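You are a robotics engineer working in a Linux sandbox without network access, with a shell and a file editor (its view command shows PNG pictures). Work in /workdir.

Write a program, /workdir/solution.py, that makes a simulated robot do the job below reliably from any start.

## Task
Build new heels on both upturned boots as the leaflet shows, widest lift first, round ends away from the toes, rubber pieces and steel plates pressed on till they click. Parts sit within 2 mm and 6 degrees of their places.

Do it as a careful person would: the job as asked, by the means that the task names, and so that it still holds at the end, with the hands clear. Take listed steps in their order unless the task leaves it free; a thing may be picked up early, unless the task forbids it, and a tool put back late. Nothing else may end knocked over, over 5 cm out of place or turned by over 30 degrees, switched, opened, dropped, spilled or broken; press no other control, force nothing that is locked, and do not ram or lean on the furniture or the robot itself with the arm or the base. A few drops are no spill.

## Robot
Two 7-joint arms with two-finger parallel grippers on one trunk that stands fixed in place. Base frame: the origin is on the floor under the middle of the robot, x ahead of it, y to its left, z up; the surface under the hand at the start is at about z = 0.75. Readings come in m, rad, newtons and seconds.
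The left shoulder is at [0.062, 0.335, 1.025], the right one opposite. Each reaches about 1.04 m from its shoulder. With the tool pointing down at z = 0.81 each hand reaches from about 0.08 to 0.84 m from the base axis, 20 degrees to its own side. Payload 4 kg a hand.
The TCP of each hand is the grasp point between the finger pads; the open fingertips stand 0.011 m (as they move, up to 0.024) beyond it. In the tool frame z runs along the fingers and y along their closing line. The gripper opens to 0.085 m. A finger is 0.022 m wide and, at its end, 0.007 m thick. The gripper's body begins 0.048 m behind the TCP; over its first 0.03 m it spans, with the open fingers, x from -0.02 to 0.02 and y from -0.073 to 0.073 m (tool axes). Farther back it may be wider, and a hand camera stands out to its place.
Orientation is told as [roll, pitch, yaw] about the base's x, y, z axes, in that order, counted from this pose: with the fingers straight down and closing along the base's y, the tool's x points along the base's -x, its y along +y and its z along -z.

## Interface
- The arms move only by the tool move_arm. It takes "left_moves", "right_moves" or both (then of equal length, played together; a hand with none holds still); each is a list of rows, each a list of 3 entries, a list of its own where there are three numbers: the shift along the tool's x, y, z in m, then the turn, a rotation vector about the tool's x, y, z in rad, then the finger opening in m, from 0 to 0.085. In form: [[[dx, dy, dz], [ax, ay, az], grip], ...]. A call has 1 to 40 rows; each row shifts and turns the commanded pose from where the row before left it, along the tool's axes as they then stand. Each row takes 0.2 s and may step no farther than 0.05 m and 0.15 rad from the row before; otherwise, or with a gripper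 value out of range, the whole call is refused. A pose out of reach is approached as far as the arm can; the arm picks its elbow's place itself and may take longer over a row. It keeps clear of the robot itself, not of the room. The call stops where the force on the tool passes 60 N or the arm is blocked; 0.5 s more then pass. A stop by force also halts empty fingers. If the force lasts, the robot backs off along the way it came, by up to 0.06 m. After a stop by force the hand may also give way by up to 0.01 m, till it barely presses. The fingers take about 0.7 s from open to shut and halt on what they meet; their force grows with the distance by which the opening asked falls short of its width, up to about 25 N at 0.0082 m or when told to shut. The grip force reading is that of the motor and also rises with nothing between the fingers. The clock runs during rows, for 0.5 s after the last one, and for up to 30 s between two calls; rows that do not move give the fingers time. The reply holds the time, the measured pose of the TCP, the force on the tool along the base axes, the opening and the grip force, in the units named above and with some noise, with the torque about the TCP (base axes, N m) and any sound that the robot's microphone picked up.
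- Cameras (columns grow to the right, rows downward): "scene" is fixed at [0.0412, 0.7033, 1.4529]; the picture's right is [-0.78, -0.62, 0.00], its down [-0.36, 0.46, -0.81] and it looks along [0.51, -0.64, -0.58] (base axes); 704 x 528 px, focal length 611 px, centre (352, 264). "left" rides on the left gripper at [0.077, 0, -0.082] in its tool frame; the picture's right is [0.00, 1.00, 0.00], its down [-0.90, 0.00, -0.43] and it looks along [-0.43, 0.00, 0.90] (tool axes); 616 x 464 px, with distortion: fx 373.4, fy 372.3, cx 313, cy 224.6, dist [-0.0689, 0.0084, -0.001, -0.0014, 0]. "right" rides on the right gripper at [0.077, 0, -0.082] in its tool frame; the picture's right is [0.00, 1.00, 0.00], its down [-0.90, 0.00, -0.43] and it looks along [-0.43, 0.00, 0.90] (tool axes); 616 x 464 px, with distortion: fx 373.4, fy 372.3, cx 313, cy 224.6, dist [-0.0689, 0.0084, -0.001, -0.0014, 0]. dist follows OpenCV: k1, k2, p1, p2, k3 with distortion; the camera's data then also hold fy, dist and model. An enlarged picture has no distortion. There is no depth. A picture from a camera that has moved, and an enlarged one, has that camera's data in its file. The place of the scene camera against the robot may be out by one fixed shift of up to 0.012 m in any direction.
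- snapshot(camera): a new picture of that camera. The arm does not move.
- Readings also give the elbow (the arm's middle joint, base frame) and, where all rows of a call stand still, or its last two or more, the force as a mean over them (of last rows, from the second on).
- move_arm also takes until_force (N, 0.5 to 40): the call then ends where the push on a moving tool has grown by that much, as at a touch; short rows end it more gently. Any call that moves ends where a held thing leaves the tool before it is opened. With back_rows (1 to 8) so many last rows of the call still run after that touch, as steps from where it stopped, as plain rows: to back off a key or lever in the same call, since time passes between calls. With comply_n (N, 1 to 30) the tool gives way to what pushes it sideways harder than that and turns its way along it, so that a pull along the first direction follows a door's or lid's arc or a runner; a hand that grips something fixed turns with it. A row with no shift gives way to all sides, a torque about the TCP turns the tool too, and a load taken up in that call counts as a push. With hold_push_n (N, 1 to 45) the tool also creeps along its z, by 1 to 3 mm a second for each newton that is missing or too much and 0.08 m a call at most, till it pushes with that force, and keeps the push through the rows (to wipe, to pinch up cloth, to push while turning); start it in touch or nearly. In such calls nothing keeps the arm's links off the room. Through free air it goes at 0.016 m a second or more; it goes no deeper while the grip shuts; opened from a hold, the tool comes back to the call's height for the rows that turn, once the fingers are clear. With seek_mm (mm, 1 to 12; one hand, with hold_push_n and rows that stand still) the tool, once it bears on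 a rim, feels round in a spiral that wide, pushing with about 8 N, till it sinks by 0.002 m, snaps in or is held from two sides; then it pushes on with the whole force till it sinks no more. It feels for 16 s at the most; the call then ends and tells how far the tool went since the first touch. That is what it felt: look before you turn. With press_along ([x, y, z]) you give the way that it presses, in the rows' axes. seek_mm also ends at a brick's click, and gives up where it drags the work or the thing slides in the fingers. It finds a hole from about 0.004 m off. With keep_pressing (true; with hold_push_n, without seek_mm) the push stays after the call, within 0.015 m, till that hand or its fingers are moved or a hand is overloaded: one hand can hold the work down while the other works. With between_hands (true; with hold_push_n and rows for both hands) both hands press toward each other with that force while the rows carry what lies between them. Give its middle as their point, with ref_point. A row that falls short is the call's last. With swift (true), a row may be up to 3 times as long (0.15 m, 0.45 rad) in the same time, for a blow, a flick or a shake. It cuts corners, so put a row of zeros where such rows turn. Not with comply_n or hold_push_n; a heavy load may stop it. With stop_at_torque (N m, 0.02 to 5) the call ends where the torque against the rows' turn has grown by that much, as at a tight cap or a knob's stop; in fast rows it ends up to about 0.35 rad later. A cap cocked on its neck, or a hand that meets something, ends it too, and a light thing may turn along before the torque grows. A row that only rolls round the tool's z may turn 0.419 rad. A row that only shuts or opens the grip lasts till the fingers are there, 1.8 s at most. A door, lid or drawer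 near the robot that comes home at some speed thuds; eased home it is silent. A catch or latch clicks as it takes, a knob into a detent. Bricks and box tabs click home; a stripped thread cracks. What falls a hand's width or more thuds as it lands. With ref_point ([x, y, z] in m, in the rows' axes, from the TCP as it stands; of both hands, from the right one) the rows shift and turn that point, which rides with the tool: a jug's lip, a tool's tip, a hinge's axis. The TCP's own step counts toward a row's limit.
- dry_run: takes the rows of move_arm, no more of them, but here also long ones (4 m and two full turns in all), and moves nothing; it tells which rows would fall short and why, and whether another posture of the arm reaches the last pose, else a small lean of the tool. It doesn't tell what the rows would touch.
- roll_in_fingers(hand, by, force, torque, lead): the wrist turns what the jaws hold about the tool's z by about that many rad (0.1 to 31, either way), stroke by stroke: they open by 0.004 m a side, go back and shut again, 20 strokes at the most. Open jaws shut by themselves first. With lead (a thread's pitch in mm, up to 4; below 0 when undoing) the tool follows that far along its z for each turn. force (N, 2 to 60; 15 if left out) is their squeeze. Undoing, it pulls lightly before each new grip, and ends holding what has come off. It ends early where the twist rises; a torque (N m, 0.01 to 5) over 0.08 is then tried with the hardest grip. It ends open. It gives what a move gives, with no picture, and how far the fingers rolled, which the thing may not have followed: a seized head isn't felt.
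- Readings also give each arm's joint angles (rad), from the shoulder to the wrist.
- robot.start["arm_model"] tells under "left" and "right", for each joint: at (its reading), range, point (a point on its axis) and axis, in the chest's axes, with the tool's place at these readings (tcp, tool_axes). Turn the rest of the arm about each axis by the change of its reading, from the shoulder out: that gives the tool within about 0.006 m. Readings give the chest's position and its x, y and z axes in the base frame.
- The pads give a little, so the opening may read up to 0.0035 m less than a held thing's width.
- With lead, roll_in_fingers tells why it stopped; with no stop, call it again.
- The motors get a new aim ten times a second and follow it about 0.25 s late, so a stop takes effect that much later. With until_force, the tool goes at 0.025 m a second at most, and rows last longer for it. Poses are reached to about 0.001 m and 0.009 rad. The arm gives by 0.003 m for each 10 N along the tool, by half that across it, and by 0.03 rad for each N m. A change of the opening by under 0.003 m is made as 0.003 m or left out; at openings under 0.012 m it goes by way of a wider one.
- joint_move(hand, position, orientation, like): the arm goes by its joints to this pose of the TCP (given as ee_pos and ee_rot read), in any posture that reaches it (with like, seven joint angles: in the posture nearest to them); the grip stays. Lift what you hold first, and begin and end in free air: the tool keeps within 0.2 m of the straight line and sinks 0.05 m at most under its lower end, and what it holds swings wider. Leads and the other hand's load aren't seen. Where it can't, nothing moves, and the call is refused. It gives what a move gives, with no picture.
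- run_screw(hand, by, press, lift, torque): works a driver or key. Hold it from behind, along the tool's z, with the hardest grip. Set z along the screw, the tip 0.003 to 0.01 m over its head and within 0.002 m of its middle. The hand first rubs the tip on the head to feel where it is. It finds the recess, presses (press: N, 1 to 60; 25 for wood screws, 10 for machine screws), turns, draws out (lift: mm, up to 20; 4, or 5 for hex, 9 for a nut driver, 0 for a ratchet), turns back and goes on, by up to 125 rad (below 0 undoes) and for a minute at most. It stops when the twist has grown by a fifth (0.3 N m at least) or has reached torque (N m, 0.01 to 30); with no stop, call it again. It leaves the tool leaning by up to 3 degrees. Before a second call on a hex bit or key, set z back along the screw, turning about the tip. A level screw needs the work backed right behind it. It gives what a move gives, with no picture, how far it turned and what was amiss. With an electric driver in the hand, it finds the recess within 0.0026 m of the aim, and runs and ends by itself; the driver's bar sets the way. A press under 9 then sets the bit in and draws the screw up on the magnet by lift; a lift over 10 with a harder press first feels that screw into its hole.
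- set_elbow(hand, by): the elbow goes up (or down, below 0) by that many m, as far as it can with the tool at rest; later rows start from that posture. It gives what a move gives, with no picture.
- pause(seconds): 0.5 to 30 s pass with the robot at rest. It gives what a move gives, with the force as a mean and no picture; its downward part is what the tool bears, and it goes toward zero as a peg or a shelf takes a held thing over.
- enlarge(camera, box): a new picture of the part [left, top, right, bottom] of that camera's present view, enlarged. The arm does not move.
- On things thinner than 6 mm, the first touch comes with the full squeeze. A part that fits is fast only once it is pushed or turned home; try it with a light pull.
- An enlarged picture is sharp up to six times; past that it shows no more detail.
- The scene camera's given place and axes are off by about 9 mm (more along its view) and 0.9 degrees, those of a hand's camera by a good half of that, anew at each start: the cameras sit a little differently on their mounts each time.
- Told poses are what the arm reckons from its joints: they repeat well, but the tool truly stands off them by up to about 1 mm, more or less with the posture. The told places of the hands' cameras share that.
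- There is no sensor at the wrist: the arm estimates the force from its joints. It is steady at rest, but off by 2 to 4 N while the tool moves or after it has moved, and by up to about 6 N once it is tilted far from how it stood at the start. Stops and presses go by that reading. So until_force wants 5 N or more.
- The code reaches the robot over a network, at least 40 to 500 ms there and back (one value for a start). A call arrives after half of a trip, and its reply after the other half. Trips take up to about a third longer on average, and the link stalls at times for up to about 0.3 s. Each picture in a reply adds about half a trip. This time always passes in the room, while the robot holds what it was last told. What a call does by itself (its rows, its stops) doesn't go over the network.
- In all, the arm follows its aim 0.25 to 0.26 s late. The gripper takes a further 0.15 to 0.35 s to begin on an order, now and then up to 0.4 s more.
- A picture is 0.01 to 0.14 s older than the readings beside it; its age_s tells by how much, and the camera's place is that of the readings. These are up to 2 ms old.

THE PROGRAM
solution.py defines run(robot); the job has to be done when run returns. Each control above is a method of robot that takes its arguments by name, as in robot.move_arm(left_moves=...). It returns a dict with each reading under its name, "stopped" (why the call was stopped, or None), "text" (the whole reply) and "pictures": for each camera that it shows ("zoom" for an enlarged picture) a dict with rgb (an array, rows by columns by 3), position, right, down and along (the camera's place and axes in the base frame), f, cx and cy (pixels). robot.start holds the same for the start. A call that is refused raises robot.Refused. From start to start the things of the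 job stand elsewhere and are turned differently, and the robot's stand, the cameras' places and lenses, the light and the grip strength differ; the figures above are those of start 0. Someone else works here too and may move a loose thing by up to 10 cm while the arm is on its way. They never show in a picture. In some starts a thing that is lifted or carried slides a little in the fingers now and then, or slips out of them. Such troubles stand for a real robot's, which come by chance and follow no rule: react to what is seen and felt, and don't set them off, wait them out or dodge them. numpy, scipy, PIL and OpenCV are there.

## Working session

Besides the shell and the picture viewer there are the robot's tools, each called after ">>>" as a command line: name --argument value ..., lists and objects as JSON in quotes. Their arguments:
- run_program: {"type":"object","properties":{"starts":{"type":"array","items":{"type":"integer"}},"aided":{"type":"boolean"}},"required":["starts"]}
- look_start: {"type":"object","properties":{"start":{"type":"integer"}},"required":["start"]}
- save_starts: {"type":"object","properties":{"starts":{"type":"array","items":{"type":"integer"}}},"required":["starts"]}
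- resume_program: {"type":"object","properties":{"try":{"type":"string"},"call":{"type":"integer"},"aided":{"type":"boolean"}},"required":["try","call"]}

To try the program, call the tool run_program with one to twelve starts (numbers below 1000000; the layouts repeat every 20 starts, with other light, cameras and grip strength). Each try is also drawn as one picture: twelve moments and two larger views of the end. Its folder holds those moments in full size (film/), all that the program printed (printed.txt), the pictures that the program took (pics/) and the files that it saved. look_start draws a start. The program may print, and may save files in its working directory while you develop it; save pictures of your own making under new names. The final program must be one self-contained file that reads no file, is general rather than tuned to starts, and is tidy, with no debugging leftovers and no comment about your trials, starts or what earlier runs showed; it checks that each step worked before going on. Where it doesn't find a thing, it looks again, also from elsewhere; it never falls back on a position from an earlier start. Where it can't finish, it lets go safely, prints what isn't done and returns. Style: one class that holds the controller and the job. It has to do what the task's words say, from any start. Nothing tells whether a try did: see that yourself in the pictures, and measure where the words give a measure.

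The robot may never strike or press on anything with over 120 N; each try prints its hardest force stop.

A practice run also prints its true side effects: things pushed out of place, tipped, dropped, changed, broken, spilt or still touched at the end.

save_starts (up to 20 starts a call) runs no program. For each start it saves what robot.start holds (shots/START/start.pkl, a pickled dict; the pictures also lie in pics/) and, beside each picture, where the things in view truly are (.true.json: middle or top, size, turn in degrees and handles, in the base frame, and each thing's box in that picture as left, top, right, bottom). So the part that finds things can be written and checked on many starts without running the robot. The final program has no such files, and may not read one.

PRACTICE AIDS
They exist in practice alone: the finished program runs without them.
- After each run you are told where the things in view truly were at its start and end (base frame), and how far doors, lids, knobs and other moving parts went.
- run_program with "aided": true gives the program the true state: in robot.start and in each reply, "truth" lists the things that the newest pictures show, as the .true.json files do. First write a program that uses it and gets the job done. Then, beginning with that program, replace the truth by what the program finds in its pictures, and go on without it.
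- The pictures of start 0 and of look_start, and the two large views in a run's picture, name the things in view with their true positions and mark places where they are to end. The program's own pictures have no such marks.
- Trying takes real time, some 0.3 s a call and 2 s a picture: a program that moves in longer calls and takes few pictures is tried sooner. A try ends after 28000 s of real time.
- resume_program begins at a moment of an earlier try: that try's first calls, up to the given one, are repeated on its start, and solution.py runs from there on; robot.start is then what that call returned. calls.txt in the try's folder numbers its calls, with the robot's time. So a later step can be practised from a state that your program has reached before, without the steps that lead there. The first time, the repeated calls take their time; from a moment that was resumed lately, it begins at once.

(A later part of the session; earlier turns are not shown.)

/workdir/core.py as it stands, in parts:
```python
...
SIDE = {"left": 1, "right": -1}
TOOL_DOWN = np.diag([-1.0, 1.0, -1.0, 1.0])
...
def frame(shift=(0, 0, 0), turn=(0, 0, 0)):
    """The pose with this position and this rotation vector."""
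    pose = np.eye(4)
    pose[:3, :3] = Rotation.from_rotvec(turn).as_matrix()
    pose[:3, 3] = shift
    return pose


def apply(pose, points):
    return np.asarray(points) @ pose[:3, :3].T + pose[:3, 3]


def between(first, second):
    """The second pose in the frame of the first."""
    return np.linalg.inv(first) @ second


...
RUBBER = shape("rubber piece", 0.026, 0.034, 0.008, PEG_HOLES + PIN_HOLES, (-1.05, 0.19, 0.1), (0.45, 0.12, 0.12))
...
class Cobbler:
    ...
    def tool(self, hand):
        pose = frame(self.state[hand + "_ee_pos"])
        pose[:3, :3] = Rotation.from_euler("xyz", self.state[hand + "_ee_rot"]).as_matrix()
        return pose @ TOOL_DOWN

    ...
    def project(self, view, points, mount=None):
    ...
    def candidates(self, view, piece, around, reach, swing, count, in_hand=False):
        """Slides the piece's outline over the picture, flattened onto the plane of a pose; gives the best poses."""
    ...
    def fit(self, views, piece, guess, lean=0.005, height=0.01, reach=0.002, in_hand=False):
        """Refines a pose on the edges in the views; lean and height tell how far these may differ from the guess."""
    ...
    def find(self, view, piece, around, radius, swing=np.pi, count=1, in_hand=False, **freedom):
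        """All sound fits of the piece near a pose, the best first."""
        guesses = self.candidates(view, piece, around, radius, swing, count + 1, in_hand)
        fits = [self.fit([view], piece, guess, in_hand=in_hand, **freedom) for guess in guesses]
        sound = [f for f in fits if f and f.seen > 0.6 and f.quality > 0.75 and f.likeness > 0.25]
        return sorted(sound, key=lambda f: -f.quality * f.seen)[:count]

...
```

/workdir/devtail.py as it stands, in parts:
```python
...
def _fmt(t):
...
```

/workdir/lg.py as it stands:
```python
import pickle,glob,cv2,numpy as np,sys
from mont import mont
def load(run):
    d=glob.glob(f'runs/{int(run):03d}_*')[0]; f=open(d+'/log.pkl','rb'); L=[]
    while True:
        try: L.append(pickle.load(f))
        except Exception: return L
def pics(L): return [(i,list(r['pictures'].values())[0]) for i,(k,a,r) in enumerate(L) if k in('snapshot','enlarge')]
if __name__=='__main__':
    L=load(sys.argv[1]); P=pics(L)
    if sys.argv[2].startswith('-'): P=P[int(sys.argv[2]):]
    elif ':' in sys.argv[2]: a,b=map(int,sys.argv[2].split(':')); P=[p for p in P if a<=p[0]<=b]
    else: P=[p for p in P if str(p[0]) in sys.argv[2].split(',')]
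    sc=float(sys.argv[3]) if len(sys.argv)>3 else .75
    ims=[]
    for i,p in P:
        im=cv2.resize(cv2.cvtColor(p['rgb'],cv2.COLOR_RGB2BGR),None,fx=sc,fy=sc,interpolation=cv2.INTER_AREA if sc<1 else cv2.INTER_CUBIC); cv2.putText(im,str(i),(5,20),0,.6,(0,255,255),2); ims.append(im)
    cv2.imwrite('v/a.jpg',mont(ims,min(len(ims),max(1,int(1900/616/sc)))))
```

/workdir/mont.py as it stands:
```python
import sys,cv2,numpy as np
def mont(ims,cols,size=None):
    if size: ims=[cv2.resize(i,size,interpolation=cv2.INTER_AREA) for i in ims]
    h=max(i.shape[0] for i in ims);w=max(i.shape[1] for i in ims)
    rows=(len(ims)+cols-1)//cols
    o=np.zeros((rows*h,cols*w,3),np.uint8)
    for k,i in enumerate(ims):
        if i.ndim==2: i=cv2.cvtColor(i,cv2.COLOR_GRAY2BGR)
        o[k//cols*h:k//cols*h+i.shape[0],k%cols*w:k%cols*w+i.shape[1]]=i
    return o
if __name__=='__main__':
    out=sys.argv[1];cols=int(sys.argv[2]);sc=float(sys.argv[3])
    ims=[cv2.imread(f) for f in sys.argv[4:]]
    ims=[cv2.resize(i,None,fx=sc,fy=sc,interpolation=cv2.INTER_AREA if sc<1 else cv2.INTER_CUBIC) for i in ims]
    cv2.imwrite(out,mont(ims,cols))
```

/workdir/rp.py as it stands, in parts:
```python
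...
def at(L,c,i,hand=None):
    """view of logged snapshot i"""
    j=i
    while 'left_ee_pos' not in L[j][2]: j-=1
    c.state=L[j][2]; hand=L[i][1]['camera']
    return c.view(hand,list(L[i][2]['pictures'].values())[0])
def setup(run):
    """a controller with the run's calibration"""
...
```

View /workdir/v/a.jpg

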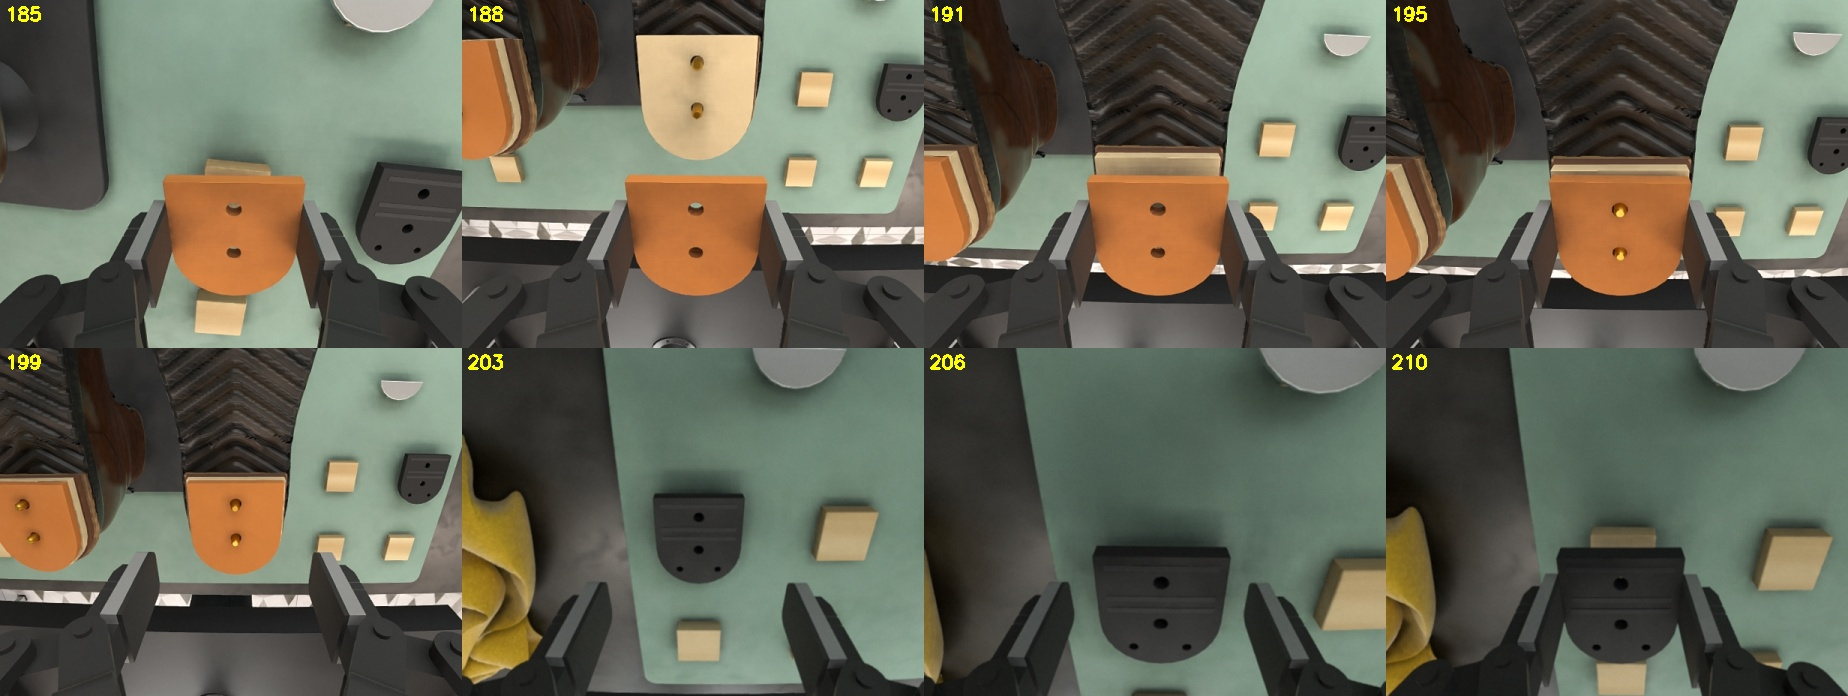

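```bash
cd /workdir; cat > t.py <<'E'
exec(open('rp.py').read())
from mont import mont
L,c=setup(9)
v=at(L,c,210)
g=v.tool@TOOL_DOWN@frame((0,0,-.0135),(0,0,np.pi))@frame((-.0115,0,0))
f=c.fit([v],RUBBER,g,lean=(.05,.2),height=.005,reach=.003,in_hand=True)
print(_fmt(f),_fmt(between(TOOL_DOWN,between(v.tool,f.pose))))
sc=4
im=cv2.resize(cv2.cvtColor(np.clip(v.rgb*2.2,0,255).astype(np.uint8),cv2.COLOR_RGB2BGR),None,fx=sc,fy=sc,interpolation=cv2.INTER_CUBIC); im0=im.copy()
m=f.matches[0]
for u,w in zip(c.project(v,apply(f.pose,m.points)),m.weight): cv2.circle(im,tuple(np.round((u+.5)*sc-.5).astype(int).tolist()),2,(0,255,0) if w else (0,0,255),-1)
cv2.imwrite('v/a.jpg',mont([i[230*sc:440*sc,200*sc:420*sc] for i in (im0,im)],2))
for s in range(20):
    d=pickle.load(open(f'shots/{s}/start.pkl','rb'))
    for h in SIDE:
        r=cv2.GaussianBlur(d['pictures'][h]['rgb'].astype(np.float32),(0,0),.7); r=cv2.blur(r,(1,3)); g=np.linalg.norm(r[:,2:]-r[:,:-2],axis=2); b=r[:,1:-1].mean(2)
        print('%.1f/%.1f'%(np.median(g[b<60]),np.median(g[(b>100)&(b<170)])),end=' ')
E
python3 t.py
```

```text
rubber piece q0.49 s1.00 c0.97 <443.7 295.4 804.1 | -0.7 2.7 1.1> <13.9 -0.3 -16.4 | -0.7 2.7 -179.3>
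1.9/1.9 2.5/1.6 1.6/2.1 1.6/1.4 2.2/2.4 3.8/3.4 2.2/2.6 2.3/2.4 3.0/3.1 2.3/1.6 1.9/2.3 2.9/2.5 1.9/2.1 1.6/1.9 2.7/3.2 3.3/2.7 3.4/3.8 2.1/1.9 2.6/2.6 2.4/1.5 2.7/2.7 1.9/1.5 2.3/2.2 2.7/2.2 2.3/3.2 2.2/2.9 2.2/2.7 3.4/3.4 1.8/1.6 3.0/2.1 2.3/2.7 3.4/3.1 2.2/1.8 2.5/1.7 2.1/2.0 2.7/1.6 3.4/3.5 3.3/1.8 2.8/2.7 2.5/1.8 
```

View /workdir/v/a.jpg

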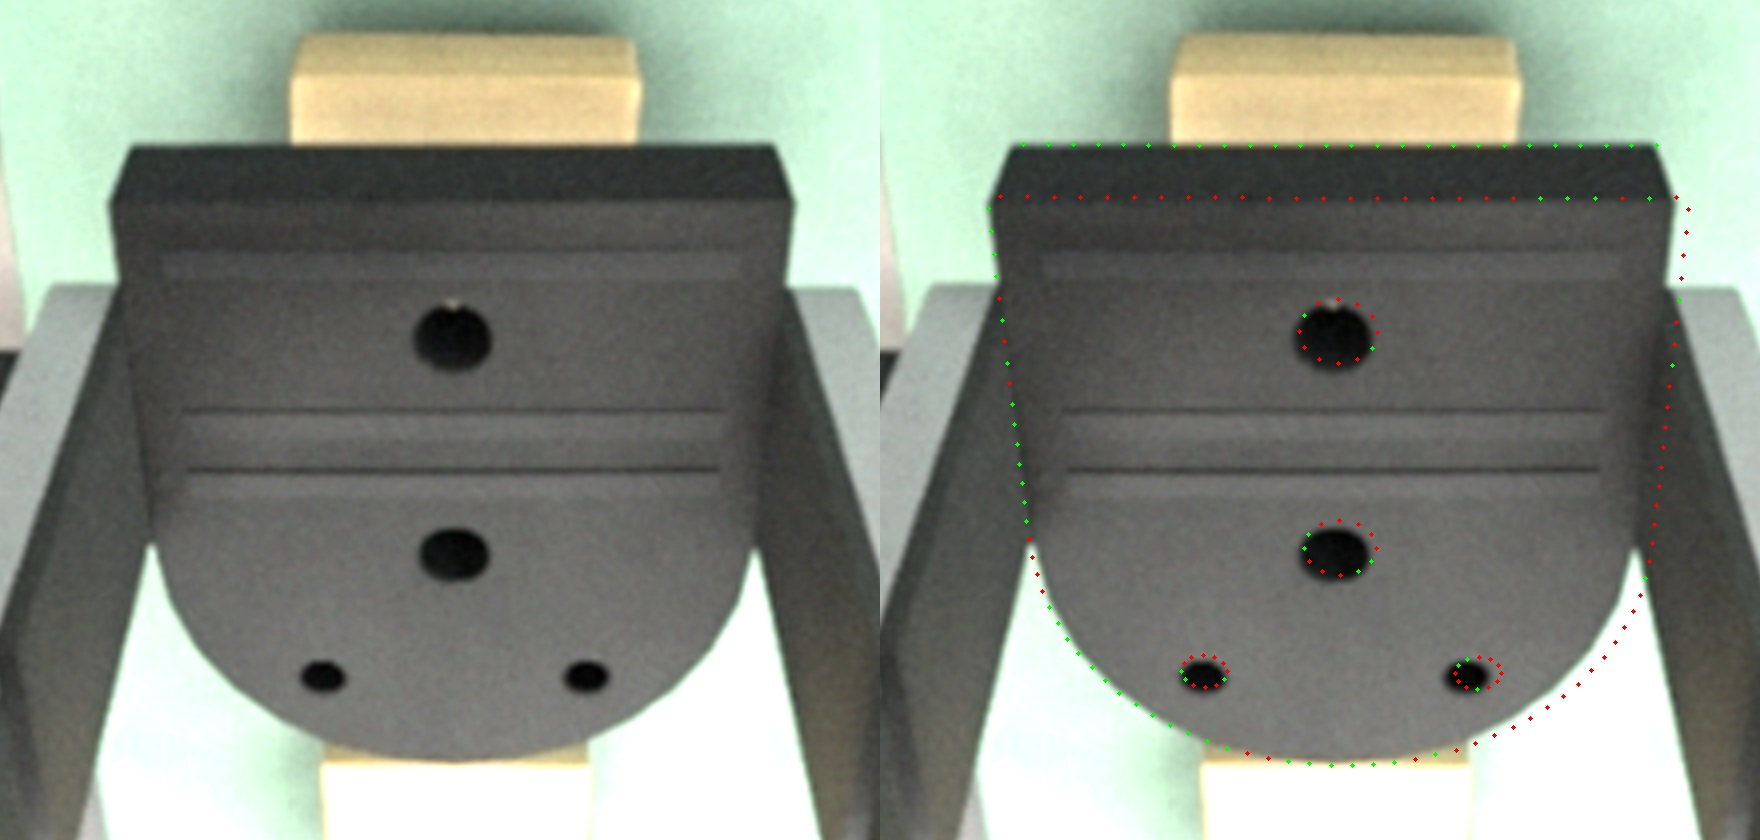

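```bash
cd /workdir; cat > t.py <<'E'
exec(open('rp.py').read())
L,c=setup(9)
v=at(L,c,210)
print(L[207][2]['left_width'],L[209][2]['left_width'])
for z in (-.012,-.0135,-.015,-.017,-.019):
 for r in (.001,.002,.003):
  g=v.tool@TOOL_DOWN@frame((0,0,z),(0,0,np.pi))@frame((-.0115,0,0))
  f=c.fit([v],RUBBER,g,lean=(.05,.2),height=.005,reach=r,in_hand=True)
  print(z,r,'%.2f'%f.quality,_fmt(between(TOOL_DOWN,between(v.tool,f.pose))),end=' ')
  for f in c.find(v,RUBBER,g,.012,.1,in_hand=True,lean=(.05,.2),reach=r): print('%.2f'%f.quality,_fmt(between(TOOL_DOWN,between(v.tool,f.pose))),end='')
  print([_fmt(between(TOOL_DOWN,between(v.tool,p))) for p in c.candidates(v,RUBBER,g,.012,.1,1,True)])
E
python3 t.py; grep -E "^#20[678]" runs/009_start0/notes.txt
```

```text
0.0484 0.0484
-0.012 0.001 0.50 <11.8 -0.5 -13.6 | -1.3 0.6 -178.7> ['<10.1 -0.7 -12.0 | 0.0 0.0 -179.7>']
-0.012 0.002 0.51 <11.8 -0.4 -13.7 | -1.5 0.6 -178.5> ['<10.1 -0.7 -12.0 | 0.0 0.0 -179.7>']
-0.012 0.003 0.49 <12.2 -0.4 -14.1 | -1.6 0.9 -178.5> ['<10.1 -0.7 -12.0 | 0.0 0.0 -179.7>']
-0.0135 0.001 0.50 <11.8 -0.5 -13.7 | -1.3 0.6 -178.7> ['<11.5 -0.7 -13.5 | 0.0 0.0 -179.7>']
-0.0135 0.002 0.50 <13.1 0.0 -15.3 | -0.5 1.8 -179.4> ['<11.5 -0.7 -13.5 | 0.0 0.0 -179.7>']
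-0.0135 0.003 0.49 <13.9 -0.3 -16.4 | -0.7 2.7 -179.3> ['<11.5 -0.7 -13.5 | 0.0 0.0 -179.7>']
-0.015 0.001 0.40 <12.8 0.1 -15.3 | 0.7 0.9 -179.9> ['<12.9 -0.7 -15.0 | 0.0 0.0 -179.7>']
-0.015 0.002 0.51 <14.1 -0.3 -16.5 | -0.7 3.0 -179.2> ['<12.9 -0.7 -15.0 | 0.0 0.0 -179.7>']
-0.015 0.003 0.52 <14.9 -0.8 -17.6 | -0.9 4.0 -179.1> ['<12.9 -0.7 -15.0 | 0.0 0.0 -179.7>']
-0.017 0.001 0.20 <11.2 -0.3 -16.5 | 0.2 1.6 -179.8> ['<15.7 -0.7 -17.0 | 0.0 0.0 -179.7>']
-0.017 0.002 0.38 <14.4 -0.5 -18.3 | 0.4 -0.5 -179.8> ['<15.7 -0.7 -17.0 | 0.0 0.0 -179.7>']
-0.017 0.003 0.49 <15.1 -0.8 -17.9 | -0.3 3.9 -179.4> ['<15.7 -0.7 -17.0 | 0.0 0.0 -179.7>']
-0.019 0.001 0.33 <9.0 -0.3 -17.0 | 0.8 0.6 180.0> ['<18.5 -0.7 -19.0 | 0.0 0.0 -179.7>']
-0.019 0.002 0.34 <8.1 -0.0 -16.1 | 1.1 -0.1 179.8> ['<18.5 -0.7 -19.0 | 0.0 0.0 -179.7>']
-0.019 0.003 0.33 <9.0 -0.3 -17.0 | 0.8 0.6 -180.0> ['<18.5 -0.7 -19.0 | 0.0 0.0 -179.7>']
#206    look <0.2 0.0 -0.3 | -0.0 0.1 -0.0> <77.3 -0.1 -81.3 | -25.6 0.1 89.9>
#206 before grip left rubber piece q1.00 s1.00 c0.90 <447.1 295.6 777.8 | -0.0 0.1 0.1>
#207 gripped 0.0484 25.6000
#207 expected <10.7 -0.2 -12.9 | 0.0 0.0 179.7>
```

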